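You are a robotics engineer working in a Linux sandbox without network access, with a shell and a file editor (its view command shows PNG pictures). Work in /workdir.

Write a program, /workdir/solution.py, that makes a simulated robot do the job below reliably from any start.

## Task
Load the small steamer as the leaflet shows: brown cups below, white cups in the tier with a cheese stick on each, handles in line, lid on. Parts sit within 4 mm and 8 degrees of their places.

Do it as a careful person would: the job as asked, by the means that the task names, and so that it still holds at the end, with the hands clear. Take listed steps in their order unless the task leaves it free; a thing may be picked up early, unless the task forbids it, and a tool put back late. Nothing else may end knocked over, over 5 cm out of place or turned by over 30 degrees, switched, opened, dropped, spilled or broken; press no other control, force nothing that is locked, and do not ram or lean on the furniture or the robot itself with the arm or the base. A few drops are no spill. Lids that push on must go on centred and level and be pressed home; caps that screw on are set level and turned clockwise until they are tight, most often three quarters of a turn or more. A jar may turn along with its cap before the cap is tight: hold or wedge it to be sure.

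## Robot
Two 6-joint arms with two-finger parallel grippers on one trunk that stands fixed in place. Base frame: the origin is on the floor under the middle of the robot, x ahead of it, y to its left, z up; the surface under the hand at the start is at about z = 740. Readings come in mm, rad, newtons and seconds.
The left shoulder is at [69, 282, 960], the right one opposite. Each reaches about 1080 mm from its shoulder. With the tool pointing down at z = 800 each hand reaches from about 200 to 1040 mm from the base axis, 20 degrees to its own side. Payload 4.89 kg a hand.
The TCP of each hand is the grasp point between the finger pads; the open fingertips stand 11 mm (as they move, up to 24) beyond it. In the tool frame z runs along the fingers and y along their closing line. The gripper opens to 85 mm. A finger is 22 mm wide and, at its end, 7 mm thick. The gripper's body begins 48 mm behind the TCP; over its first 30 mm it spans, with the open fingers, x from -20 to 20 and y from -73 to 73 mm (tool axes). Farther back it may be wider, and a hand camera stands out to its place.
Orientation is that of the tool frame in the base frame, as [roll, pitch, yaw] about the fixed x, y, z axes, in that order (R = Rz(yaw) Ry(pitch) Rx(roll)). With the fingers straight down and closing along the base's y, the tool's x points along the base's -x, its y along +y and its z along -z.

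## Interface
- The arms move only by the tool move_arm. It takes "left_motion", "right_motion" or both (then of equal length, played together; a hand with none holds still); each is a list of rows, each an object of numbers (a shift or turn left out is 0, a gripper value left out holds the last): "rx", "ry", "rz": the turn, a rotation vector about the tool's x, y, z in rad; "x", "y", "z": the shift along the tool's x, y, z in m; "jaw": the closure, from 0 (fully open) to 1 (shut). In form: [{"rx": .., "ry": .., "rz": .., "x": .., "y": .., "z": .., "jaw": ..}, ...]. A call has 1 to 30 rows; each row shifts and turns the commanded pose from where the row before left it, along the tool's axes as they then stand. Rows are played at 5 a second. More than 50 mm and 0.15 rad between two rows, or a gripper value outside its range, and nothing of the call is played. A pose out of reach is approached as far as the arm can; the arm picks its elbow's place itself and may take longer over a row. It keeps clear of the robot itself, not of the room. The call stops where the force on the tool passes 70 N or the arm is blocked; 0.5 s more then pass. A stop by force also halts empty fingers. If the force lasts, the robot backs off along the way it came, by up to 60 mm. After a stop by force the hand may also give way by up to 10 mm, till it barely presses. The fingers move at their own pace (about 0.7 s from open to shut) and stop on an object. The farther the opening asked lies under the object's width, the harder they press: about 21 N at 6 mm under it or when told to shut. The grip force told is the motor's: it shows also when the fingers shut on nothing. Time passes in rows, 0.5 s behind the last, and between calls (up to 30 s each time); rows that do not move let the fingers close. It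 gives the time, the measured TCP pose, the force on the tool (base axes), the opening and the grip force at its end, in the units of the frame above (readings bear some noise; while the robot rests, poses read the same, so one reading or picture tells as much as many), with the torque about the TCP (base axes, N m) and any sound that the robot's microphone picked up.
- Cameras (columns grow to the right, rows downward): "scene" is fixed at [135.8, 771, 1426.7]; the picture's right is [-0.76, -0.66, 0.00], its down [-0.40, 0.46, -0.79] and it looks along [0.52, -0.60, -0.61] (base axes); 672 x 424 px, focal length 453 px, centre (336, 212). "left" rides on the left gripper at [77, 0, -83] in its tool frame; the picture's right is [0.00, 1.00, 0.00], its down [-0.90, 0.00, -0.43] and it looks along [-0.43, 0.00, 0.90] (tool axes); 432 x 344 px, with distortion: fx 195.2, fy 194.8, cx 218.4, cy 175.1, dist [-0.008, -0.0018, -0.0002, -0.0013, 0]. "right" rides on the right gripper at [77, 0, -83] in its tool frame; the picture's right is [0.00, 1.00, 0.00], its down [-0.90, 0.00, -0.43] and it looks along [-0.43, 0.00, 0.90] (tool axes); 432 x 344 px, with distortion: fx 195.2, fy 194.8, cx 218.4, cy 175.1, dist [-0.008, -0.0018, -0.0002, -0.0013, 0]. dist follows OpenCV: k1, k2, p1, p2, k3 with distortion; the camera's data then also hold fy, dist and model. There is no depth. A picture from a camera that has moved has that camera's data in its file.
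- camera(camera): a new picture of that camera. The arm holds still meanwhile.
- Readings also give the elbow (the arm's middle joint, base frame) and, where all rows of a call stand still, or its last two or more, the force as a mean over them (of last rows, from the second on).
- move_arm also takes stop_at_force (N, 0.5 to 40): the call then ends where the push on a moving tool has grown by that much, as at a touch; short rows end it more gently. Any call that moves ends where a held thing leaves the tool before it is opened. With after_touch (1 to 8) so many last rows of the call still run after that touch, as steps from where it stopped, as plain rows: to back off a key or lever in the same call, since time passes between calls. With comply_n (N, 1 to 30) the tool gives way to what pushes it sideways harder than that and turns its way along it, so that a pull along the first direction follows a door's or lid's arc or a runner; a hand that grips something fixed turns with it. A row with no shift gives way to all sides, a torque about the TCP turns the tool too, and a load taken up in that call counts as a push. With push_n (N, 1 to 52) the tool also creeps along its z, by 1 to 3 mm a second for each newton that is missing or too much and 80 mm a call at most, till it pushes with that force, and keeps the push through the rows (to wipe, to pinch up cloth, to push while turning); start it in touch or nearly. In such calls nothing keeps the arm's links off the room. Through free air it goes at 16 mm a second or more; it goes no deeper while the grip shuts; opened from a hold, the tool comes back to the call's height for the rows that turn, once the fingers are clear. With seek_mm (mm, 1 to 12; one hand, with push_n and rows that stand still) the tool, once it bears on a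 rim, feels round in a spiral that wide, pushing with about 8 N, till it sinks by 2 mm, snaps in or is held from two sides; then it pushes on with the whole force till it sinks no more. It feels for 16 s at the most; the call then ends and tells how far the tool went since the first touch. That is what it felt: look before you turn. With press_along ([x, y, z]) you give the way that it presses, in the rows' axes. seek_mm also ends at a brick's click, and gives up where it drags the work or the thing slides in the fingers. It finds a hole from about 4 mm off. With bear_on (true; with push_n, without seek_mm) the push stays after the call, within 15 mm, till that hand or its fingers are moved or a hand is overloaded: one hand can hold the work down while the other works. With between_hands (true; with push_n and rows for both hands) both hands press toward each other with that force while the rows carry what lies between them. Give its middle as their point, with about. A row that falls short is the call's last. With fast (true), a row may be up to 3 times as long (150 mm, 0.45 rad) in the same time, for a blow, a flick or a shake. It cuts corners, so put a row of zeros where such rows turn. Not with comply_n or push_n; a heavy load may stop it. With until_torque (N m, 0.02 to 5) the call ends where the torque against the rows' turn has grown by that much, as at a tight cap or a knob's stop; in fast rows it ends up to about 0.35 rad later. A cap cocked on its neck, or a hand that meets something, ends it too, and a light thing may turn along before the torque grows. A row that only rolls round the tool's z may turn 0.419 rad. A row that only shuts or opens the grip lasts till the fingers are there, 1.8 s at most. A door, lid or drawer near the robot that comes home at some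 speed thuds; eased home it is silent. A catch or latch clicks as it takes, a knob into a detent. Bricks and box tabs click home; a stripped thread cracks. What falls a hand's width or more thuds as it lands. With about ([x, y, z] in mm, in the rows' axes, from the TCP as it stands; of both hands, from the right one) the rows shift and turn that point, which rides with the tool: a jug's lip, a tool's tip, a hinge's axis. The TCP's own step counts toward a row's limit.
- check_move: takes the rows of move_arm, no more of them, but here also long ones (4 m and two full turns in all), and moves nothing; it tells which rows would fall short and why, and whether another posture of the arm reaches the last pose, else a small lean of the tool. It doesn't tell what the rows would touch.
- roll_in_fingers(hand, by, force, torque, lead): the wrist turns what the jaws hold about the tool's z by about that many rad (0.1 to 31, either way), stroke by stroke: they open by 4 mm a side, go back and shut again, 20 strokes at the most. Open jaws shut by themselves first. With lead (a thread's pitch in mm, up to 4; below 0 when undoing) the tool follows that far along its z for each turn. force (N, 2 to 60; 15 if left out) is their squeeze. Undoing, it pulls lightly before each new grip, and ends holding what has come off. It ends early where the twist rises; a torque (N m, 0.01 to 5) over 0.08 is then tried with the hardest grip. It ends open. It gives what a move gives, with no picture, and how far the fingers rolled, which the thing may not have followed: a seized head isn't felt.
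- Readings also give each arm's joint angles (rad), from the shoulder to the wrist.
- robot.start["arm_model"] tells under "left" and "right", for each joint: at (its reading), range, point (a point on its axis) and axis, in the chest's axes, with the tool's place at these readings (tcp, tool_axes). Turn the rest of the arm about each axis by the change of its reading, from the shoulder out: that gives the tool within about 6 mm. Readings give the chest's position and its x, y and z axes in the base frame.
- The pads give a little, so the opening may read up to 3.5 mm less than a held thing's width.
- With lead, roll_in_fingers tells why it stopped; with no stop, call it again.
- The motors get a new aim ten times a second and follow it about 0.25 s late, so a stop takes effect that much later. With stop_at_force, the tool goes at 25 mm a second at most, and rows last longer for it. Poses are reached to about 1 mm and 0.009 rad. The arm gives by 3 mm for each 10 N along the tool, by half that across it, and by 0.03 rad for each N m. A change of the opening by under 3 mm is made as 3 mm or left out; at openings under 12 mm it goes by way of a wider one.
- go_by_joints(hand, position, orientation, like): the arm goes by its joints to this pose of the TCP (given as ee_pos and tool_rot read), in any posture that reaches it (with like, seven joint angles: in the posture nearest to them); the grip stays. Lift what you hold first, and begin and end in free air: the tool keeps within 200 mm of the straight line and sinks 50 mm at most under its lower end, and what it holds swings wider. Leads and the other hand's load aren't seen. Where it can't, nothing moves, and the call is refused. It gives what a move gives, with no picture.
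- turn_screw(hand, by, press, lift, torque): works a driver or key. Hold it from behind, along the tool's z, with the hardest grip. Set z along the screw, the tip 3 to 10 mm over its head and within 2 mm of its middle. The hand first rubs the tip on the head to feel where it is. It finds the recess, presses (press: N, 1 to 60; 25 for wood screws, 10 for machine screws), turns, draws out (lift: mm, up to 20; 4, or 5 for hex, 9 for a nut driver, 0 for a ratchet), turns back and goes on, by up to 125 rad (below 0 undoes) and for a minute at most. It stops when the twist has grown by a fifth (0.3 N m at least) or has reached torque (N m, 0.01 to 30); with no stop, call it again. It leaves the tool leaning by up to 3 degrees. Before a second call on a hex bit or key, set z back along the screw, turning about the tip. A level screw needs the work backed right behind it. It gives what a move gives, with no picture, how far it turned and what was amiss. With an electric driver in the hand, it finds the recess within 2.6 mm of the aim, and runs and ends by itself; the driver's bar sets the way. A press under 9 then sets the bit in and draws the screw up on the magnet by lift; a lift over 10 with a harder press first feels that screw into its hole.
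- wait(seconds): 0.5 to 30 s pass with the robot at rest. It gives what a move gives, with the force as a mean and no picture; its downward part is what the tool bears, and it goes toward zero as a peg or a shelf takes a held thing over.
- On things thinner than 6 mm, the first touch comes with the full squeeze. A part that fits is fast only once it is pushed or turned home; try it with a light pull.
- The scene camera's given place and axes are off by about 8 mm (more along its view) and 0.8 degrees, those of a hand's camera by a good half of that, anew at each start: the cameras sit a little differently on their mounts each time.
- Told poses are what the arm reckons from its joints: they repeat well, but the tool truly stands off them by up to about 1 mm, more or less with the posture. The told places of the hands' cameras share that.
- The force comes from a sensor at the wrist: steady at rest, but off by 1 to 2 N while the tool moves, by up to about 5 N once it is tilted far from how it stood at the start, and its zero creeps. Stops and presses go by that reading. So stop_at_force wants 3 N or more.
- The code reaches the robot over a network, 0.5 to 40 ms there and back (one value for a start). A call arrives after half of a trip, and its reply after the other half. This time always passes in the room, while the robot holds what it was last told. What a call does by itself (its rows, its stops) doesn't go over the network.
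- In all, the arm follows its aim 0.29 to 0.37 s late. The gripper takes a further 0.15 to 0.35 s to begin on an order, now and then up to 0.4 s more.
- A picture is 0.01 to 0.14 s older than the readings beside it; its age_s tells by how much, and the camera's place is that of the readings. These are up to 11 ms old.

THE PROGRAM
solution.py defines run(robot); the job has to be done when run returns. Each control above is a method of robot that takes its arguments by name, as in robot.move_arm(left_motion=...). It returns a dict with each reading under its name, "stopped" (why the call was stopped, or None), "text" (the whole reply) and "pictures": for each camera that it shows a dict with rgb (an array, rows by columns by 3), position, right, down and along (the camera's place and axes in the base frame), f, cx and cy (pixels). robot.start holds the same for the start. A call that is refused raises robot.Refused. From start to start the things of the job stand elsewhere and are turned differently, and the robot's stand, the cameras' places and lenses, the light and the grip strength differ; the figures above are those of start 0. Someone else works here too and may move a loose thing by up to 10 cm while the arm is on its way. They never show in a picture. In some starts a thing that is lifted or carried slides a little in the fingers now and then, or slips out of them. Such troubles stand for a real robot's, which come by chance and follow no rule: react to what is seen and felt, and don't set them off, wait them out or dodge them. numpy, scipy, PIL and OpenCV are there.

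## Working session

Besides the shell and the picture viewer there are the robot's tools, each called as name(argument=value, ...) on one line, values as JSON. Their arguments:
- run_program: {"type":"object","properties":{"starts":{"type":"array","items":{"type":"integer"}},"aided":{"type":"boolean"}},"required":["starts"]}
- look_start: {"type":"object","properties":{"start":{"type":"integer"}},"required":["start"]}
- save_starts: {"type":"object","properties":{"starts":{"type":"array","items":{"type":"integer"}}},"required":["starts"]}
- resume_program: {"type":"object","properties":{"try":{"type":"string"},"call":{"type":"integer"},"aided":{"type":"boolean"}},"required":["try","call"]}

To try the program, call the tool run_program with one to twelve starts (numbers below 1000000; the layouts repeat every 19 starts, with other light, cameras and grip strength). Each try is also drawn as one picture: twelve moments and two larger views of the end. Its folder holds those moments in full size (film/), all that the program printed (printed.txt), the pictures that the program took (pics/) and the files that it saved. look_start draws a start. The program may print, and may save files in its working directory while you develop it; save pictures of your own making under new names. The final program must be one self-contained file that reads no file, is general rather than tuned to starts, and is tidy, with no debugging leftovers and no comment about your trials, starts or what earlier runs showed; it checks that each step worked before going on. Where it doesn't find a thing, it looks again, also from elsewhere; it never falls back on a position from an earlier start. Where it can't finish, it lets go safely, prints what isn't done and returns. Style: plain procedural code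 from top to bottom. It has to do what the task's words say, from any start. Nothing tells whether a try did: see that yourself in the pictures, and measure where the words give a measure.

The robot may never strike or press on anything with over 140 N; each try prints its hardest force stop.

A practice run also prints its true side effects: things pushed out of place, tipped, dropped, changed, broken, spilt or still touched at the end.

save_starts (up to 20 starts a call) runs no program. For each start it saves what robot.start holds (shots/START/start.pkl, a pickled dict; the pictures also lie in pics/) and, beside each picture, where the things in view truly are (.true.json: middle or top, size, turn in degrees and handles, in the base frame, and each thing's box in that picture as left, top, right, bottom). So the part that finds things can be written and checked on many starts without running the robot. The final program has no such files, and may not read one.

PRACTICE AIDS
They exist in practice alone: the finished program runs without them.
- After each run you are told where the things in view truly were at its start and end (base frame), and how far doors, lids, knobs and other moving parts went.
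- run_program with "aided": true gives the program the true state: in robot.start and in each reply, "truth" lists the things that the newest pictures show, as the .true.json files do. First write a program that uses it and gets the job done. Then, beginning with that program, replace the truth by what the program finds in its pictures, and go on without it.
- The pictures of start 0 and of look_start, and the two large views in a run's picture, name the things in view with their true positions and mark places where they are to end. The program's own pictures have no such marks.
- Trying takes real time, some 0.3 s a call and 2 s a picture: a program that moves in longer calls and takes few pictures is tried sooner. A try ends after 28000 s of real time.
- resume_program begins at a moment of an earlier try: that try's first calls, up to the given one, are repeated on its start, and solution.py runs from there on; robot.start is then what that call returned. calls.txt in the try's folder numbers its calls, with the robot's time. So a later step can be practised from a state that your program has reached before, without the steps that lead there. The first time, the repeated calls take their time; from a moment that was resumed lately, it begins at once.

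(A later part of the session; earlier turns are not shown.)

View /workdir/v_all0.png

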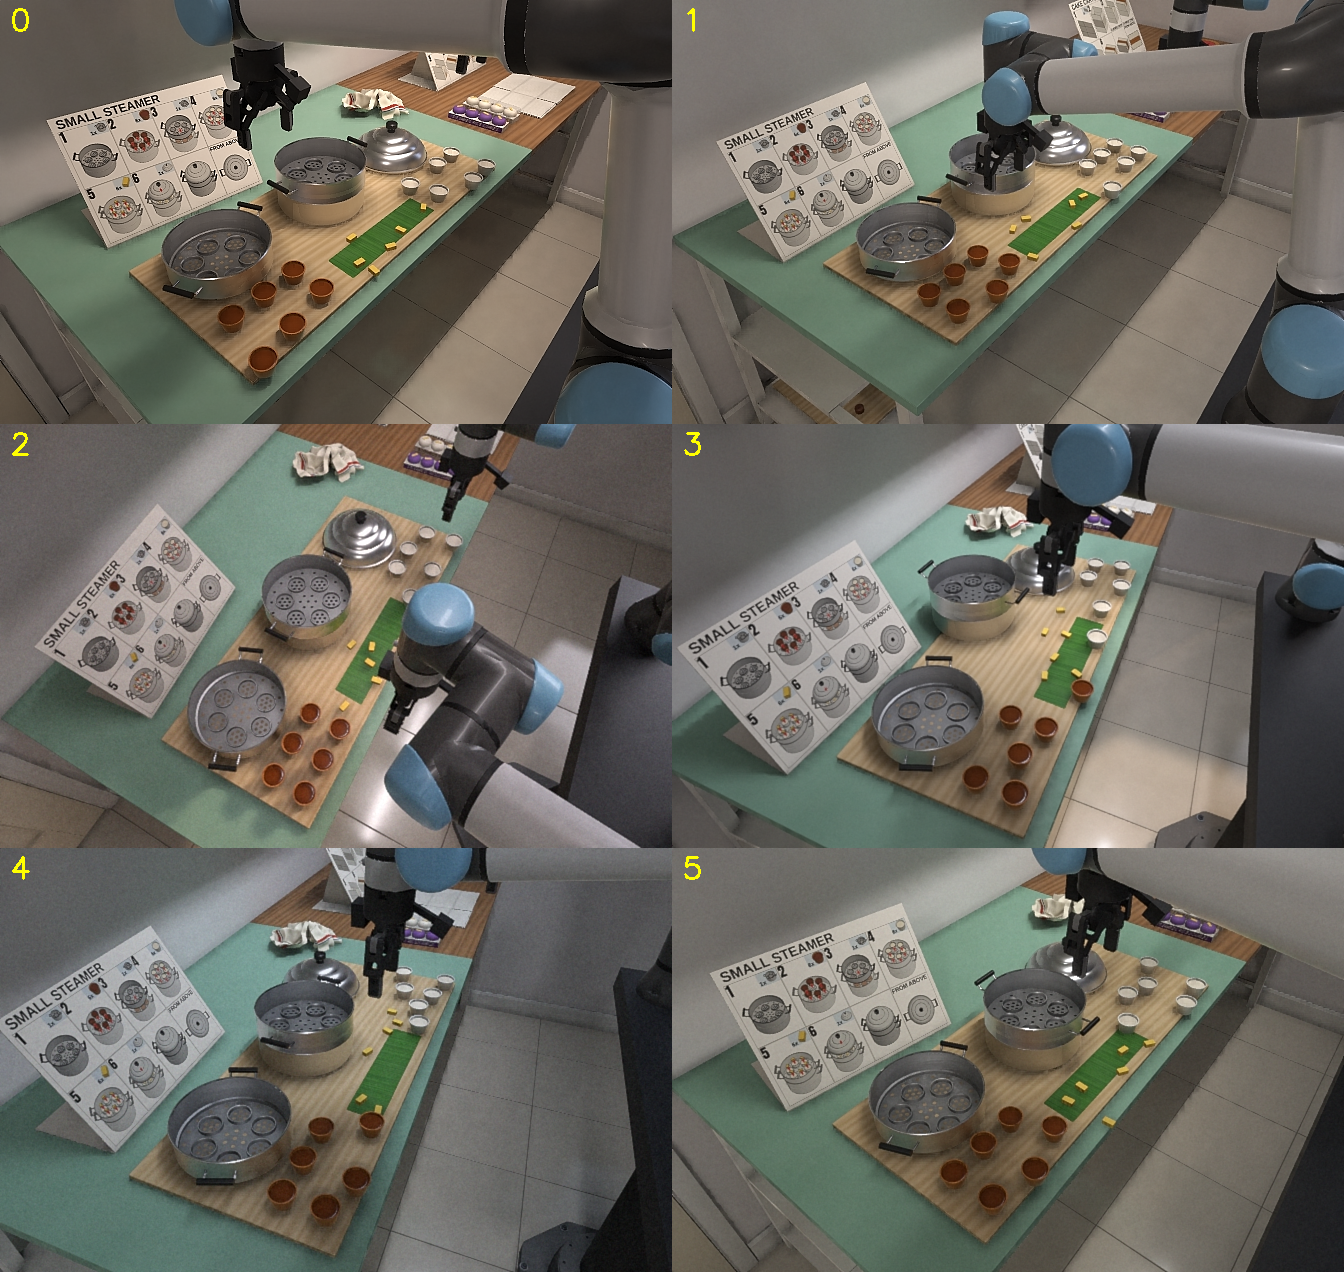

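View /workdir/v_all1.png

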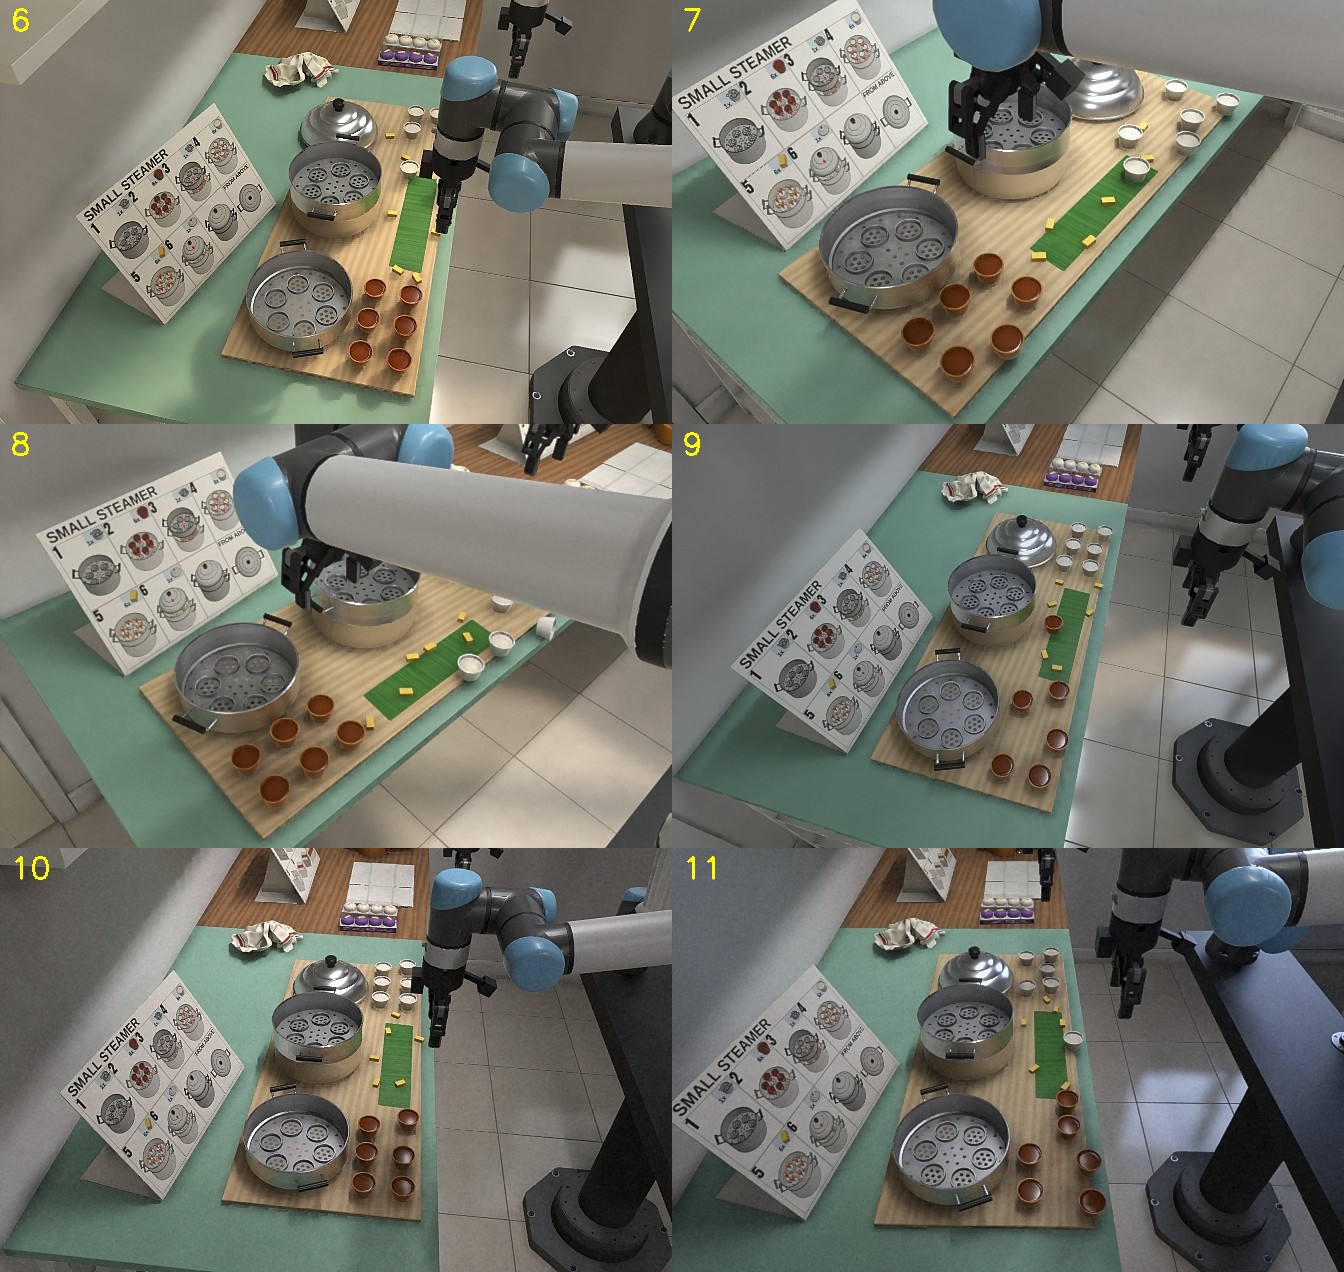

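View /workdir/v_all2.png

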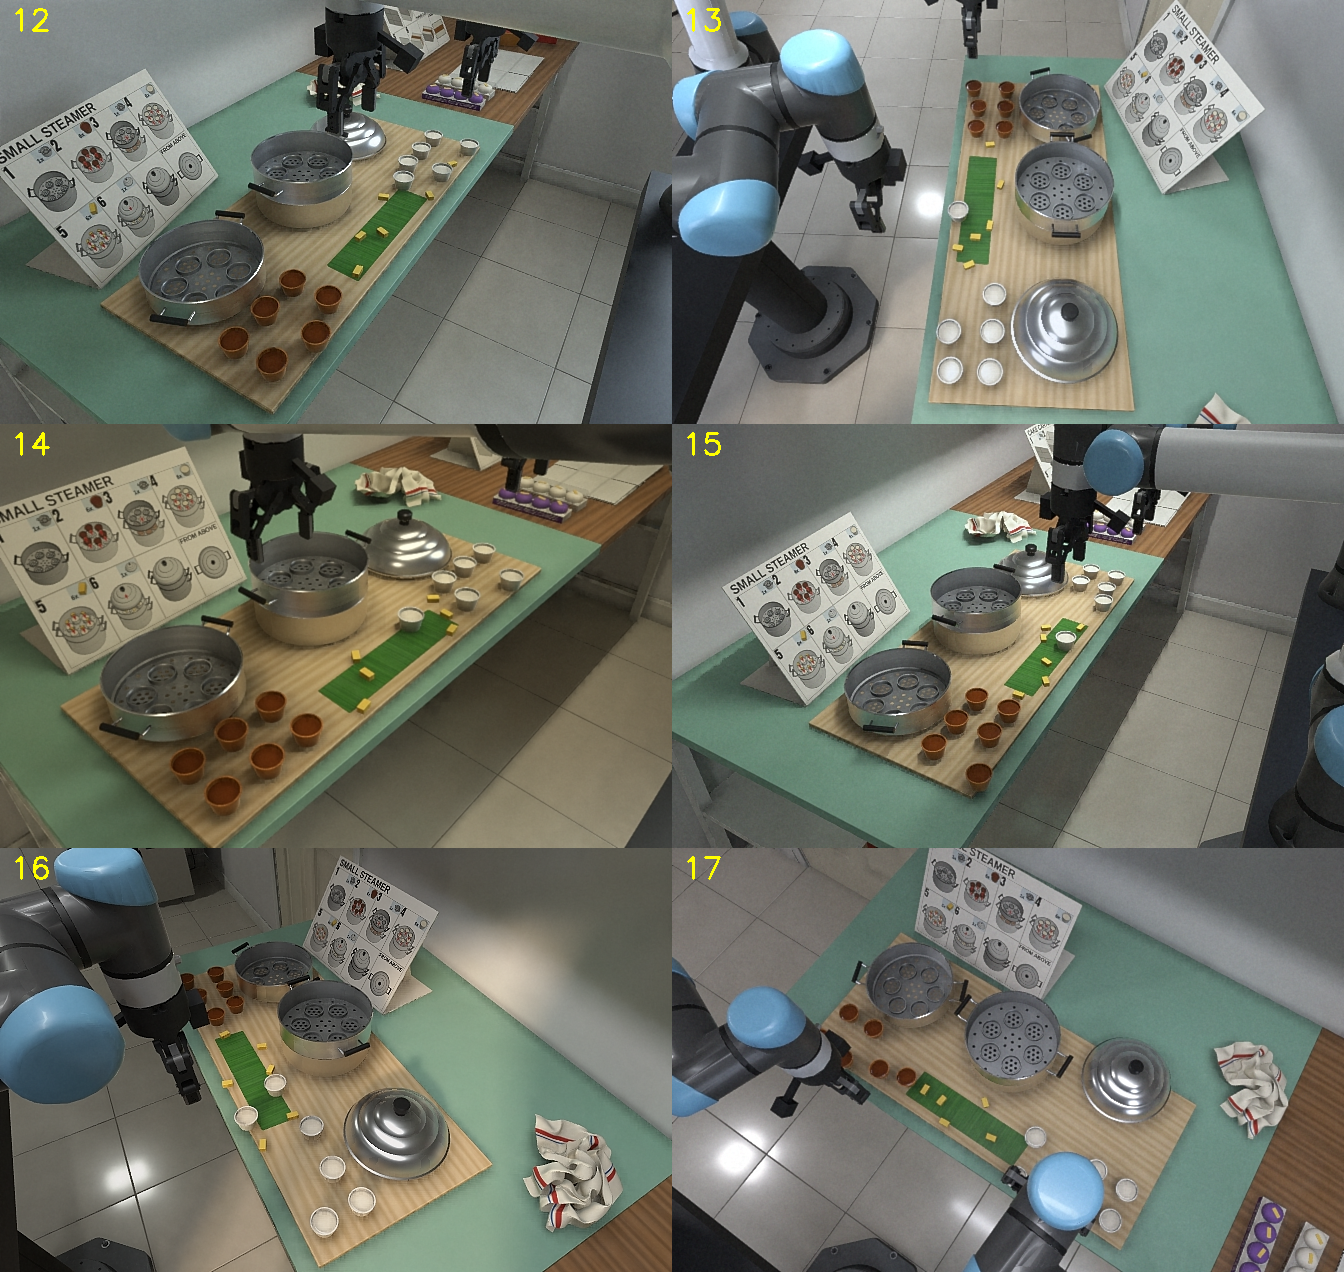

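```bash
cd /workdir; python3 -c "
import pickle,cv2,numpy as np,json
for s in range(19):
    seen={}
    for c in ['scene','left','right']:
        for t in json.load(open(f'shots/{s}/pics/000_{c}.true.json'))['things']:
            seen[(t['name'],tuple(t['centre']))]=t
    from collections import Counter
    print(s,dict(Counter(k[0] for k in seen)))
    for t in seen.values():
        if t['tilt']!=0 or t['foot_top_z'][0]!=752 or set(t)-{'name','centre','size','yaw','tilt','foot_top_z','box'}: print('    ',t)
d=pickle.load(open('shots/8/start.pkl','rb'))
a=cv2.resize(d['right']['rgb'][:,:,::-1],None,fx=3,fy=3,interpolation=cv2.INTER_CUBIC)
cv2.imwrite('v_a.png',a)
"
```

```text
0 {'small steamer pot': 1, 'small steamer tier': 1, 'small steamer lid': 1, 'brown batter cup': 5, 'white batter cup': 4, 'cheese stick': 4}
1 {'small steamer pot': 1, 'small steamer tier': 1, 'small steamer lid': 1, 'brown batter cup': 5, 'white batter cup': 4, 'cheese stick': 4}
2 {'small steamer pot': 1, 'small steamer tier': 1, 'small steamer lid': 1, 'brown batter cup': 5, 'white batter cup': 4, 'cheese stick': 4}
3 {'small steamer pot': 1, 'small steamer tier': 1, 'small steamer lid': 1, 'brown batter cup': 5, 'white batter cup': 4, 'cheese stick': 4}
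4 {'small steamer pot': 1, 'small steamer tier': 1, 'small steamer lid': 1, 'brown batter cup': 5, 'white batter cup': 4, 'cheese stick': 4}
5 {'small steamer pot': 1, 'small steamer tier': 1, 'small steamer lid': 1, 'brown batter cup': 5, 'white batter cup': 4, 'cheese stick': 4}
     {'name': 'cheese stick', 'centre': [484.0, 91.0, 745.0], 'size': [13.0, 24.0, 11.0], 'yaw': -88.0, 'tilt': 180, 'foot_top_z': [740.0, 751.0]}
6 {'small steamer pot': 1, 'small steamer tier': 1, 'small steamer lid': 1, 'brown batter cup': 5, 'white batter cup': 4, 'cheese stick': 4}
     {'name': 'white batter cup', 'centre': [581.0, -346.0, 761.0], 'size': [48.0, 48.0, 30.0], 'yaw': 90.0, 'tilt': 81, 'foot_top_z': [725.0, 796.0], 'box': [158, 147, 181, 168]}
7 {'small steamer pot': 1, 'small steamer tier': 1, 'small steamer lid': 1, 'brown batter cup': 5, 'white batter cup': 4, 'cheese stick': 4}
8 {'small steamer pot': 1, 'small steamer tier': 1, 'small steamer lid': 1, 'brown batter cup': 5, 'white batter cup': 4, 'cheese stick': 4}
9 {'small steamer pot': 1, 'small steamer tier': 1, 'small steamer lid': 1, 'brown batter cup': 5, 'white batter cup': 4, 'cheese stick': 4}
10 {'small steamer pot': 1, 'small steamer tier': 1, 'small steamer lid': 1, 'brown batter cup': 5, 'white batter cup': 4, 'cheese stick': 4}
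11 {'small steamer pot': 1, 'small steamer tier': 1, 'small steamer lid': 1, 'brown batter cup': 5, 'white batter cup': 4, 'cheese stick': 4}
12 {'small steamer pot': 1, 'small steamer tier': 1, 'small steamer lid': 1, 'brown batter cup': 5, 'white batter cup': 4, 'cheese stick': 4}
13 {'small steamer pot': 1, 'small steamer tier': 1, 'small steamer lid': 1, 'brown batter cup': 5, 'white batter cup': 4, 'cheese stick': 4}
14 {'small steamer pot': 1, 'small steamer tier': 1, 'small steamer lid': 1, 'brown batter cup': 5, 'white batter cup': 4, 'cheese stick': 4}
15 {'small steamer pot': 1, 'small steamer tier': 1, 'small steamer lid': 1, 'brown batter cup': 5, 'white batter cup': 4, 'cheese stick': 4}
16 {'small steamer pot': 1, 'small steamer tier': 1, 'small steamer lid': 1, 'brown batter cup': 5, 'white batter cup': 4, 'cheese stick': 4}
17 {'small steamer pot': 1, 'small steamer tier': 1, 'small steamer lid': 1, 'brown batter cup': 5, 'white batter cup': 4, 'cheese stick': 4}
18 {'small steamer pot': 1, 'small steamer tier': 1, 'small steamer lid': 1, 'brown batter cup': 5, 'white batter cup': 4, 'cheese stick': 4}Traceback (most recent call last):
  File "<string>", line 13, in <module>
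    a=cv2.resize(d['right']['rgb'][:,:,::-1],None,fx=3,fy=3,interpolation=cv2.INTER_CUBIC)
                 ~^^^^^^^^^
KeyError: 'right'
```

View /workdir/v_a.png

```text
The path /workdir/v_a.png does not exist. Please provide a valid path.
```

look_start(start=8)

```text
time_s: 0.0
left_ee_pos: [618.7, 308.6, 1044.6]
left_tool_rot: [-3.142, 0.0, 3.141]
left_ft_force: [0.0, 0.0, 0.0]
left_moment: [0.0, 0.0, 0.0]
left_opening: 85.0
left_grip_force: 0.1
left_joint angles: [-0.04, 0.171, 0.0, 1.635, 1.808, 1.571, -0.04]
left_elbow: [132.9, 416.2, 1379.1]
right_ee_pos: [612.6, -218.7, 1066.1]
right_tool_rot: [3.141, 0.0, 3.142]
right_ft_force: [0.0, 0.0, 0.0]
right_moment: [0.0, 0.0, 0.0]
right_opening: 85.0
right_grip_force: 0.1
right_joint angles: [0.119, 0.204, 0.0, 1.541, 1.745, 1.571, 0.12]
right_elbow: [145.1, -402.9, 1376.1]
chest position: [-0.0, -0.1, 960.1]
chest axes: [[1.0, 0.0, 0.0], [0.0, 1.0, 0.0], [0.0, 0.0, 1.0]]
pictures: runs/002_start8/pics/000_scene.png, runs/002_start8/pics/000_right.png, runs/002_start8/pics/000_left.png
```

```bash
cd /workdir; python3 -c "
import pickle,cv2,numpy as np,json
ims=[]
for s in (6,8):
    d=pickle.load(open(f'shots/{s}/start.pkl','rb'))['pictures']
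    ims.append(cv2.resize(d['right']['rgb'][:260,:,::-1],None,fx=3,fy=3,interpolation=cv2.INTER_CUBIC))
cv2.imwrite('v_a.png',np.vstack(ims))
"
```

```text
(no output)
```

View /workdir/v_a.png

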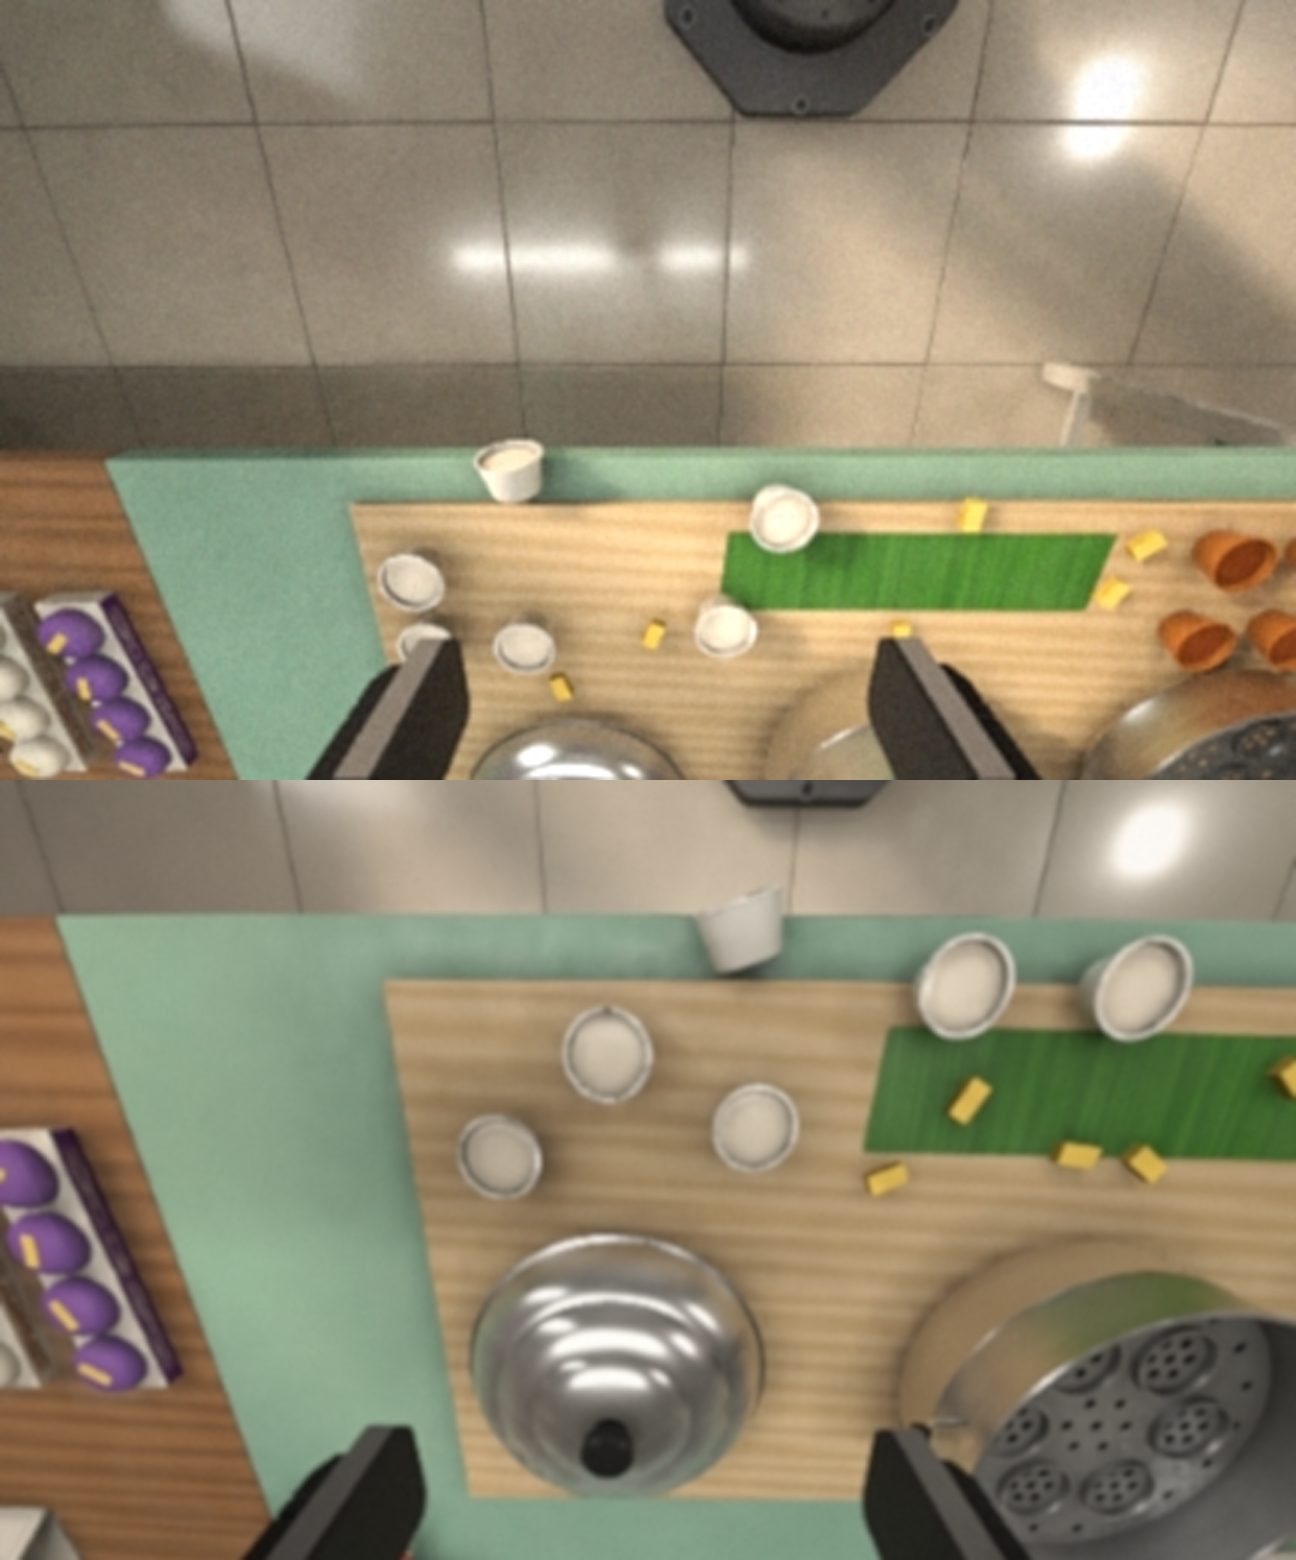

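View /workdir/runs/002_start8/pics/000_scene.png

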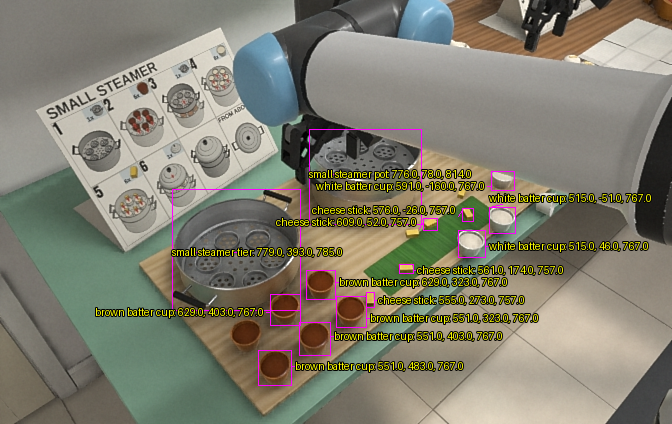

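```bash
cd /workdir; cat > t_cams.py <<'E'
import pickle,numpy as np
from scipy.spatial.transform import Rotation as Ro
np.set_printoptions(precision=3,suppress=True,linewidth=200)
for s in range(19):
    d=pickle.load(open(f'shots/{s}/start.pkl','rb'))
    for h in ('left','right'):
        p=d['pictures'][h]; R=Ro.from_euler('xyz',d[h+'_tool_rot']).as_matrix()
        print(s,h[0],p['rgb'].shape[:2],np.round(R.T@(p['position']-d[h+'_ee_pos']),1),R.T@p['along'],R.T@p['right'],p['f'],p.get('fy'),p['cx'],p['cy'],p.get('dist'),p.get('model'))
    p=d['pictures']['scene']; print('     scene',p['position'],p['f'],p.get('dist'),p['rgb'].shape)
E
python3 t_cams.py; python3 -c "
import pickle
d=pickle.load(open('/workdir/shots/3/start.pkl','rb'));print(d.keys());print(d['arm_model']['left'])"
```

```text
0 l (344, 432) [ 75.7  -0.7 -82.6] [-0.431 -0.002  0.902] [0.001 1.    0.003] 195.2 194.8 218.4 175.1 [-0.008 -0.002 -0.    -0.001  0.   ] radial
0 r (344, 432) [ 77.3   0.9 -83. ] [-0.43  -0.002  0.903] [0.002 1.    0.003] 195.2 194.8 218.4 175.1 [-0.008 -0.002 -0.    -0.001  0.   ] radial
     scene [ 135.8  771.  1426.7] 453.1 None (424, 672, 3)
1 l (344, 432) [ 78.   -0.3 -82.3] [-0.432 -0.     0.902] [0.001 1.    0.001] 195.2 194.8 218.4 175.1 [-0.008 -0.002 -0.    -0.001  0.   ] radial
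1 r (344, 432) [ 76.4  -0.3 -82.8] [-0.432 -0.001  0.902] [0.    1.    0.001] 195.2 194.8 218.4 175.1 [-0.008 -0.002 -0.    -0.001  0.   ] radial
     scene [  66.5 1107.2 1599.9] 582.5 None (424, 672, 3)
2 l (344, 432) [ 76.5   1.  -82.7] [-0.43   0.001  0.903] [ 0.001  1.    -0.   ] 195.2 194.8 218.4 175.1 [-0.008 -0.002 -0.    -0.001  0.   ] radial
2 r (344, 432) [ 77.6  -0.4 -83.1] [-0.43  -0.     0.903] [-0.  1.  0.] 195.2 194.8 218.4 175.1 [-0.008 -0.002 -0.    -0.001  0.   ] radial
     scene [ 505.4  455.3 1724.2] 423.4 None (424, 672, 3)
3 l (344, 432) [ 76.5   1.7 -82.4] [-0.43   0.002  0.903] [-0.     1.    -0.002] 195.2 194.8 218.4 175.1 [-0.008 -0.002 -0.    -0.001  0.   ] radial
3 r (344, 432) [ 77.5  -0.7 -83.1] [-0.43   0.002  0.903] [-0.     1.    -0.003] 195.2 194.8 218.4 175.1 [-0.008 -0.002 -0.    -0.001  0.   ] radial
     scene [ 397.6  787.4 1509. ] 461.2 None (424, 672, 3)
4 l (344, 432) [ 77.5   0.7 -82.6] [-0.432 -0.     0.902] [-0.  1. -0.] 195.2 194.8 218.4 175.1 [-0.008 -0.002 -0.    -0.001  0.   ] radial
4 r (344, 432) [ 76.9  -1.  -82.9] [-0.432  0.     0.902] [-0.001  1.    -0.001] 195.2 194.8 218.4 175.1 [-0.008 -0.002 -0.    -0.001  0.   ] radial
     scene [ 478.6  911.3 1432.7] 481.7 None (424, 672, 3)
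5 l (344, 432) [ 77.9   1.4 -82.4] [-0.429 -0.001  0.903] [0.001 1.    0.001] 195.2 194.8 218.4 175.1 [-0.008 -0.002 -0.    -0.001  0.   ] radial
5 r (344, 432) [ 77.   -0.8 -83. ] [-0.429 -0.     0.903] [0.001 1.    0.   ] 195.2 194.8 218.4 175.1 [-0.008 -0.002 -0.    -0.001  0.   ] radial
     scene [ 244.3  727.1 1530.4] 503.0 None (424, 672, 3)
6 l (344, 432) [ 75.5   0.1 -82.4] [-0.43   0.001  0.903] [ 0.     1.    -0.002] 195.2 194.8 218.4 175.1 [-0.008 -0.002 -0.    -0.001  0.   ] radial
6 r (344, 432) [ 77.5   0.8 -82.9] [-0.428  0.001  0.904] [ 0.     1.    -0.001] 195.2 194.8 218.4 175.1 [-0.008 -0.002 -0.    -0.001  0.   ] radial
     scene [ 636.8  977.6 1809.7] 582.5 None (424, 672, 3)
7 l (344, 432) [ 76.    1.4 -82.9] [-0.431 -0.     0.903] [0.001 1.    0.001] 195.2 194.8 218.4 175.1 [-0.008 -0.002 -0.    -0.001  0.   ] radial
7 r (344, 432) [ 78.   -0.2 -82.7] [-0.431 -0.002  0.902] [-0.001  1.     0.002] 195.2 194.8 218.4 175.1 [-0.008 -0.002 -0.    -0.001  0.   ] radial
     scene [ 283.2  758.3 1502.3] 575.9 None (424, 672, 3)
8 l (344, 432) [ 76.7   1.4 -82.5] [-0.43  -0.001  0.903] [0.002 1.    0.002] 195.2 194.8 218.4 175.1 [-0.008 -0.002 -0.    -0.001  0.   ] radial
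8 r (344, 432) [ 77.8  -0.7 -82.8] [-0.43  -0.002  0.903] [-0.     1.     0.002] 195.2 194.8 218.4 175.1 [-0.008 -0.002 -0.    -0.001  0.   ] radial
     scene [ 141.9  708.3 1545.3] 546.8 None (424, 672, 3)
9 l (344, 432) [ 77.8   0.8 -82.8] [-0.431 -0.003  0.902] [-0.002  1.     0.002] 195.2 194.8 218.4 175.1 [-0.008 -0.002 -0.    -0.001  0.   ] radial
9 r (344, 432) [ 76.4  -0.5 -83.1] [-0.432 -0.001  0.902] [-0.003  1.    -0.   ] 195.2 194.8 218.4 175.1 [-0.008 -0.002 -0.    -0.001  0.   ] radial
     scene [ 680.7  788.1 1621.2] 416.4 None (424, 672, 3)
10 l (344, 432) [ 76.   -0.9 -82.6] [-0.43   0.001  0.903] [ 0.002  1.    -0.   ] 195.2 194.8 218.4 175.1 [-0.008 -0.002 -0.    -0.001  0.   ] radial
10 r (344, 432) [ 77.1   0.9 -82.9] [-0.431  0.001  0.902] [ 0.001  1.    -0.   ] 195.2 194.8 218.4 175.1 [-0.008 -0.002 -0.    -0.001  0.   ] radial
     scene [ 765.8 1191.9 1725.9] 582.5 None (424, 672, 3)
11 l (344, 432) [ 76.   -1.2 -82.7] [-0.431 -0.001  0.902] [-0.002  1.     0.   ] 195.2 194.8 218.4 175.1 [-0.008 -0.002 -0.    -0.001  0.   ] radial
11 r (344, 432) [ 76.9   1.  -83.2] [-0.43  -0.002  0.903] [-0.003  1.     0.001] 195.2 194.8 218.4 175.1 [-0.008 -0.002 -0.    -0.001  0.   ] radial
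     scene [ 705.   809.8 1520.3] 457.1 None (424, 672, 3)
12 l (344, 432) [ 75.    0.5 -82.2] [-0.431  0.003  0.902] [ 0.003  1.    -0.002] 195.2 194.8 218.4 175.1 [-0.008 -0.002 -0.    -0.001  0.   ] radial
12 r (344, 432) [ 77.7   0.2 -82.8] [-0.431  0.003  0.902] [ 0.002  1.    -0.003] 195.2 194.8 218.4 175.1 [-0.008 -0.002 -0.    -0.001  0.   ] radial
     scene [ 254.4  681.  1434.7] 487.2 None (424, 672, 3)
13 l (344, 432) [ 75.2   0.6 -82.6] [-0.43   0.     0.903] [-0.001  1.    -0.001] 195.2 194.8 218.4 175.1 [-0.008 -0.002 -0.    -0.001  0.   ] radial
13 r (344, 432) [ 78.    0.2 -82.8] [-0.432 -0.001  0.902] [-0.002  1.     0.   ] 195.2 194.8 218.4 175.1 [-0.008 -0.002 -0.    -0.001  0.   ] radial
     scene [ 764.9 -514.  1668.2] 429.4 None (424, 672, 3)
14 l (344, 432) [ 78.1  -0.8 -82.7] [-0.431 -0.002  0.902] [-0.001  1.     0.001] 195.2 194.8 218.4 175.1 [-0.008 -0.002 -0.    -0.001  0.   ] radial
14 r (344, 432) [ 75.9   0.2 -83. ] [-0.43  -0.001  0.903] [-0.002  1.    -0.   ] 195.2 194.8 218.4 175.1 [-0.008 -0.002 -0.    -0.001  0.   ] radial
     scene [ 134.3  704.7 1414. ] 578.0 None (424, 672, 3)
15 l (344, 432) [ 78.8  -0.2 -82.2] [-0.431 -0.     0.903] [0. 1. 0.] 195.2 194.8 218.4 175.1 [-0.008 -0.002 -0.    -0.001  0.   ] radial
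15 r (344, 432) [ 76.   -0.9 -83. ] [-0.431 -0.001  0.902] [-0.001  1.     0.001] 195.2 194.8 218.4 175.1 [-0.008 -0.002 -0.    -0.001  0.   ] radial
     scene [ 215.7 1179.9 1597.9] 582.5 None (424, 672, 3)
16 l (344, 432) [ 78.6  -0.1 -82.4] [-0.429  0.001  0.903] [ 0.001  1.    -0.001] 195.2 194.8 218.4 175.1 [-0.008 -0.002 -0.    -0.001  0.   ] radial
16 r (344, 432) [ 75.8  -0.7 -83.1] [-0.428  0.     0.904] [ 0.  1. -0.] 195.2 194.8 218.4 175.1 [-0.008 -0.002 -0.    -0.001  0.   ] radial
     scene [ 509.9 -652.  1526.1] 424.9 None (424, 672, 3)
17 l (344, 432) [ 77.8   0.4 -82.7] [-0.431  0.     0.902] [-0.     1.    -0.001] 195.2 194.8 218.4 175.1 [-0.008 -0.002 -0.    -0.001  0.   ] radial
17 r (344, 432) [ 76.7  -0.6 -83.1] [-0.432  0.001  0.902] [ 0.     1.    -0.001] 195.2 194.8 218.4 175.1 [-0.008 -0.002 -0.    -0.001  0.   ] radial
     scene [ 504.6 -287.9 1877.8] 468.1 None (424, 672, 3)
18 l (344, 432) [ 75.    0.6 -82.6] [-0.432  0.001  0.902] [ 0.     1.    -0.001] 195.2 194.8 218.4 175.1 [-0.008 -0.002 -0.    -0.001  0.   ] radial
18 r (344, 432) [ 77.7   0.1 -83. ] [-0.432  0.002  0.902] [ 0.     1.    -0.002] 195.2 194.8 218.4 175.1 [-0.008 -0.002 -0.    -0.001  0.   ] radial
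     scene [  20.7  930.5 1689.2] 582.5 None (424, 672, 3)
dict_keys(['stopped', 'text', 'time_s', 'left_ee_pos', 'left_tool_rot', 'left_ft_force', 'left_moment', 'left_opening', 'left_grip_force', 'left_joint angles', 'left_elbow', 'right_ee_pos', 'right_tool_rot', 'right_ft_force', 'right_moment', 'right_opening', 'right_grip_force', 'right_joint angles', 'right_elbow', 'chest position', 'chest axes', 'pictures', 'arm_model'])
{'at': [0.16982, 0.09023, 0.0, 1.51337, 1.60413, 1.57027, 0.17052], 'range': [[-2.96706, 2.96706], [-1.65806, 1.95477], [0.0, 0.0], [0.03491, 2.86234], [-1.15192, 4.76475], [-2.96706, 2.96706], [-3.05433, 3.05433]], 'point': [[60.0, 420.0, 0.0], [36.7, 284.0, 0.0], [36.7, 284.0, 0.0], [96.5, 406.6, 423.3], [482.7, 340.4, 410.4], [461.2, 215.2, 410.4], [559.8, 198.3, 310.5]], 'axis': [[0.0, 0.0, -1.0], [0.169, 0.9856, 0.0], [0.0, 0.0, 0.0], [0.169, 0.9856, 0.0], [-0.169, -0.9856, 0.0], [0.9856, -0.169, 0.0005], [-0.0004, 0.0006, 1.0]], 'slides': [False, False, False, False, False, False, False], 'tcp': [559.9, 198.2, 168.4], 'tool_axes': [[-1.0, -0.0006, -0.0004], [-0.0006, 1.0, -0.0006], [0.0004, -0.0006, -1.0]]}
```

```bash
cd /workdir; cat > t1.py <<'E'
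import pickle,numpy as np
d=pickle.load(open('shots/0/start.pkl','rb'))
p=d['pictures']['scene']
def ray(u,v): return p['along']+p['right']*(u-p['cx'])/p['f']+p['down']*(v-p['cy'])/p['f']
def onz(u,v,z):
    r=ray(u,v); return p['position']+r*(z-p['position'][2])/r[2]
a=onz(107,247,740); b=onz(262,182,740); print(a,b)
for z in (900,920,940,960,980): print(z,onz(47,120,z),onz(222,75,z))
print('board',onz(130,272,752),onz(254,381,752),onz(482,168,752),onz(422,140,752))
print('table',onz(0,235,740),onz(531,150,740),onz(336,85,740), onz(268,424,740))
E
python3 t1.py
```

```text
[1027.36033899  533.30138964  740.        ] [961.48150826 126.81295015 740.        ]
900 [1407.62905189  448.72274466  900.        ] [1319.39560917  -45.8608123   900.        ]
920 [1359.33480272  460.96034692  920.        ] [1274.45178501  -14.84274462  920.        ]
940 [1311.04055355  473.19794917  940.        ] [1229.50796086   16.17532305  940.        ]
960 [1262.74630438  485.43555142  960.        ] [1184.5641367    47.19339073  960.        ]
980 [1214.45205521  497.67315368  980.        ] [1139.62031254   78.21145841  980.        ]
board [901.10415572 544.31847986 752.        ] [514.10514137 540.91120905 752.        ] [ 535.19224892 -312.43869222  752.        ] [ 749.7569508  -340.82259871  752.        ]
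table [1255.93018528  676.35734296  740.        ] [ 477.6131309  -523.32068627  740.        ] [1256.39378888 -520.3914503   740.        ] [448.38477265 571.20289246 740.        ]
```

```bash
mkdir -p /workdir/dev; cd /workdir; cat > dev/xlib.py <<'E'
import numpy as np, pickle, time
from scipy.spatial.transform import Rotation as Ro
np.set_printoptions(precision=2,suppress=True,linewidth=200)
S={}
LOG=[]
def note(r):
    S['r']=r
    return r
def pose(h):
    r=S['r']; return np.array(r[h+'_ee_pos'],float), Ro.from_euler('xyz',r[h+'_tool_rot']).as_matrix()
def ori(yaw=0,tilt=0,roll=0):
    return Ro.from_euler('z',yaw,degrees=True).as_matrix()@Ro.from_euler('y',-tilt,degrees=True).as_matrix()@Ro.from_euler('x',roll,degrees=True).as_matrix()@np.diag([-1.,1,-1])
def rows_to(p,R,p1,R1,step=45,turn=.14):
    rv=Ro.from_matrix(R.T@R1).as_rotvec()
    n=max(1,int(np.ceil(max(np.linalg.norm(p1-p)/step,np.linalg.norm(rv)/turn))))
    out=[];Rk=R
    for k in range(n):
        t=Rk.T@(p1-p)/n/1000
        out.append(dict(x=t[0],y=t[1],z=t[2],rx=rv[0]/n,ry=rv[1]/n,rz=rv[2]/n))
        Rk=Rk@Ro.from_rotvec(rv/n).as_matrix()
    return [{k:float(v) for k,v in o.items()} for o in out]
def go(h,p1,R1=None,w=None,step=45,verbose=True,**kw):
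    p,R=pose(h); p1=np.array(p1,float)
    if R1 is None: R1=R
    rows=rows_to(p,R,p1,R1,step)
    if w is not None:
        for o in rows: o['jaw']=float(np.clip(1-w/85,0,1))
    for i in range(0,len(rows),30):
        r=note(S['robot'].move_arm(**{h+'_motion':rows[i:i+30]},**kw))
    p,R=pose(h)
    if verbose: print(h,'to',p1,'err',p-p1,np.degrees(Ro.from_matrix(R@R1.T).as_rotvec()),'open',r[h+'_opening'],'F',r[h+'_ft_force'],'M',r[h+'_moment'],'g',r[h+'_grip_force'],'t',r['time_s'],r['stopped'],list(r.get('pictures',{})))
    return r
def jaw(h,w):
    r=note(S['robot'].move_arm(**{h+'_motion':[dict(jaw=float(np.clip(1-w/85,0,1)))]}))
    print(h,'jaw',w,'open',r[h+'_opening'],'g',r[h+'_grip_force'],'F',r[h+'_ft_force'],'t',r['time_s'])
    return r
def snap(c,tag=''):
    r=S['robot'].camera(camera=c)
    e={k:v for k,v in S['r'].items() if k!='pictures'}
    e.update({k:v for k,v in r.items() if k!='pictures'})
    e['pic']=r['pictures'][c]; e['cam']=c; e['tag']=tag
    LOG.append(e)
    return r
def save():
    pickle.dump(LOG,open('log.pkl','wb'))
E
cat > dev/x1.py <<'E'
def run(robot):
    S['robot']=robot; note(robot.start)
    try:
        h='left'
        r=go(h,[700,330,1050],ori(0,0)); print(r['text']); print(list(r))
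        r=snap(h,'a'); print(r['text']); print(list(r))
        go(h,[880,350,960],ori(-9,45)); snap(h,'leaf0')
        go(h,[930,440,900],ori(-9,45)); snap(h,'leaf1')
        go(h,[965,470,865],ori(-9,50)); snap(h,'leaf2')
        go(h,[880,350,1000],ori(-9,45))
        go(h,[950,230,985],ori(-9,45)); snap(h,'leaf3')
        go(h,[700,350,1000],ori(0,0))
        go(h,[800,393,900],ori(0,-10)); snap(h,'tier0')
        go(h,[779,393,830],ori(0,0)); snap(h,'tier1')
        go(h,[779,393,1000],ori(0,0))
        go(h,[800,78,1000],ori(0,-10)); snap(h,'pot0')
        go(h,[776,78,900],ori(0,0)); snap(h,'pot1')
        go(h,[776,78,1000],ori(0,0))
        go(h,[580,78,1000],ori(0,30))
        go(h,[600,78,830],ori(0,40)); snap(h,'potside')
        go(h,[600,240,900],ori(0,30))
        go(h,[620,393,840],ori(0,35)); snap(h,'tierside')
        go(h,[551,323,830],ori(0,0)); snap(h,'cup'); snap('scene')
        go(h,[600,400,1050],ori(0,0))
        h='right'
        go(h,[779,-227,950],ori(0,0)); snap(h,'lid')
        go(h,[600,-227,950],ori(0,30))
        go(h,[620,-227,840],ori(0,35)); snap(h,'lidside')
        go(h,[554,-128,830],ori(0,0)); snap(h,'wcup')
        go(h,[554,-128,1000],ori(0,0))
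        for w in (70,50,30,13,0,85):
            jaw(h,w); snap(h,'jaw%d'%w)
    finally:
        save()
E
cat dev/xlib.py dev/x1.py > solution.py
```

```text
(no output)
```

run_program(starts=[0], aided=true)

```text
start 0: the program ran to its end; ended at 48 s after 52 calls; force stops 0; side effects: none; picture: runs/003_start0/film.png
truly, at the start (base frame, mm): small steamer pot middle [776.0, 78.0, 814.0], turned -90.0 degrees; small steamer tier middle [779.0, 393.0, 785.0], turned -68.0 degrees; small steamer lid middle [779.0, -227.0, 806.0], turned -90.0 degrees; brown batter cup middle [551.0, 323.0, 767.0], turned -90.0 degrees; white batter cup middle [554.0, -128.0, 767.0], turned -50.0 degrees; cheese stick middle [553.0, 200.0, 757.0], turned -11.0 degrees; brown batter cup middle [531.0, 422.0, 767.0], turned -95.0 degrees; white batter cup middle [516.0, -242.0, 767.0], turned 36.0 degrees; cheese stick middle [618.0, 147.0, 757.0], turned -2.0 degrees; brown batter cup middle [515.0, 507.0, 767.0], turned -131.0 degrees; white batter cup middle [522.0, -331.0, 767.0], turned -92.0 degrees; cheese stick middle [533.0, 112.0, 757.0], turned -27.0 degrees; brown batter cup middle [629.0, 323.0, 767.0], turned -90.0 degrees; white batter cup middle [627.0, -107.0, 767.0], turned 85.0 degrees; cheese stick middle [515.0, 198.0, 757.0], turned -102.0 degrees; brown batter cup middle [629.0, 403.0, 767.0], turned -90.0 degrees
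truly, at the end (base frame, mm): small steamer pot middle [776.0, 78.0, 814.0], turned -90.0 degrees; small steamer tier middle [779.0, 393.0, 785.0], turned -68.0 degrees; small steamer lid middle [779.0, -227.0, 806.0], turned -90.0 degrees; brown batter cup middle [551.0, 323.0, 767.0], turned -90.0 degrees; white batter cup middle [554.0, -128.0, 767.0], turned -50.0 degrees; cheese stick middle [553.0, 200.0, 757.0], turned -11.0 degrees; brown batter cup middle [531.0, 422.0, 767.0], turned -95.0 degrees; white batter cup middle [516.0, -242.0, 767.0], turned 36.0 degrees; cheese stick middle [618.0, 147.0, 757.0], turned -2.0 degrees; brown batter cup middle [515.0, 507.0, 767.0], turned -131.0 degrees; white batter cup middle [522.0, -331.0, 767.0], turned -92.0 degrees; cheese stick middle [533.0, 112.0, 757.0], turned -27.0 degrees; brown batter cup middle [629.0, 323.0, 767.0], turned -90.0 degrees; white batter cup middle [627.0, -107.0, 767.0], turned 85.0 degrees; cheese stick middle [515.0, 198.0, 757.0], turned -102.0 degrees; brown batter cup middle [629.0, 403.0, 767.0], turned -90.0 degrees
n 85.0 F [0.2, 0.4, 0.1] M [-0.06, 0.03, 0.01] g 0.0 t 13.7 None []
left to [ 779.  393. 1000.] err [-0.5 -0.1 -0.7] [-0.09 -0.29 -0.02] open 85.0 F [0.4, 0.6, -0.6] M [-0.09, 0.05, 0.01] g 0.0 t 15.2 None []
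left to [ 800.   78. 1000.] err [-0.1 -1.3 -0.1] [0.2  0.08 0.06] open 85.0 F [0.4, 0.2, 0.3] M [-0.05, 0.06, 0.0] g 0.0 t 17.4 None []
left to [776.  78. 900.] err [-0.3  1.6  0.2] [-0.21  0.29  0.09] open 85.0 F [0.7, 0.5, 0.1] M [-0.08, 0.09, 0.01] g 0.0 t 18.7 None []
left to [ 776.   78. 1000.] err [ 0.2 -1.  -0.7] [-0.03 -0.23 -0.32] open 85.0 F [-0.1, 0.5, -0.5] M [-0.07, -0.01, 0.0] g 0.1 t 20.0 None []
left to [ 580.   78. 1000.] err [ 0.6 -0.9 -0.4] [-0.02  0.09 -0.03] open 85.0 F [0.7, 0.2, -2.4] M [-0.04, -0.01, -0.06] g 0.0 t 22.4 None []
left to [600.  78. 830.] err [0.1 1.1 0.9] [ 0.03 -0.11  0.11] open 85.0 F [0.5, 0.9, -2.6] M [-0.09, -0.08, -0.16] g 0.0 t 23.8 None []
left to [600. 240. 900.] err [-0.7 -0.6  0. ] [ 0.18 -0.08 -0.16] open 85.0 F [0.5, 0.8, -3.0] M [-0.09, -0.1, -0.1] g 0.0 t 25.2 None []
left to [620. 393. 840.] err [0.  0.5 0.2] [-0.07  0.22 -0.09] open 85.0 F [0.2, 0.5, -2.8] M [-0.06, -0.1, -0.09] g 0.1 t 26.6 None []
left to [551. 323. 830.] err [ 0.1 -0.9 -0.8] [-0.09 -0.17  0.21] open 85.0 F [0.7, 0.5, -0.6] M [-0.05, 0.1, -0.01] g 0.1 t 28.3 None []
left to [ 600.  400. 1050.] err [0.8 0.2 0.4] [ 0.09 -0.11  0.21] open 85.0 F [0.3, 0.4, -0.6] M [-0.06, 0.05, 0.0] g 0.1 t 30.1 None []
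right to [ 779. -227.  950.] err [ 0.1 -0.7  0. ] [0.02 0.17 0.09] open 85.0 F [-0.4, 0.1, 0.5] M [-0.01, -0.05, 0.02] g 0.1 t 32.1 None []
right to [ 600. -227.  950.] err [ 0.4  0.8 -0.5] [ 0.08 -0.02  0.14] open 85.0 F [0.6, 0.0, -0.7] M [-0.04, 0.06, 0.01] g 0.0 t 34.4 None []
right to [ 620. -227.  840.] err [-0.4 -0.4 -0.5] [-0.17 -0.01 -0.32] open 85.0 F [1.3, -0.3, -0.6] M [-0.03, 0.14, 0.04] g 0.1 t 36.4 None []
right to [ 554. -128.  830.] err [-0.7 -0.1  0.9] [ 0.09 -0.11 -0.03] open 85.0 F [-0.4, -0.6, 0.0] M [0.08, -0.05, -0.01] g 0.0 t 38.0 None []
right to [ 554. -128. 1000.] err [ 0.2 -0.1 -0.5] [-0.09 -0.    0.09] open 85.0 F [-0.1, -0.3, -0.7] M [0.04, -0.03, 0.0] g 0.1 t 39.5 None []
right jaw 70 open 69.8 g 0.0 F [0.1, -0.1, -0.5] t 41.1
right jaw 50 open 49.9 g 0.1 F [0.3, -0.2, 0.0] t 42.3
right jaw 30 open 30.0 g 0.0 F [0.4, -0.6, -0.2] t 43.7
right jaw 13 open 13.3 g 0.0 F [-0.2, -0.3, -0.3] t 45.1
right jaw 0 open 0.0 g 16.6 F [0.3, -0.3, -0.4] t 46.4
right jaw 85 open 85.0 g 0.0 F [0.3, -0.2, -0.7] t 48.2
```

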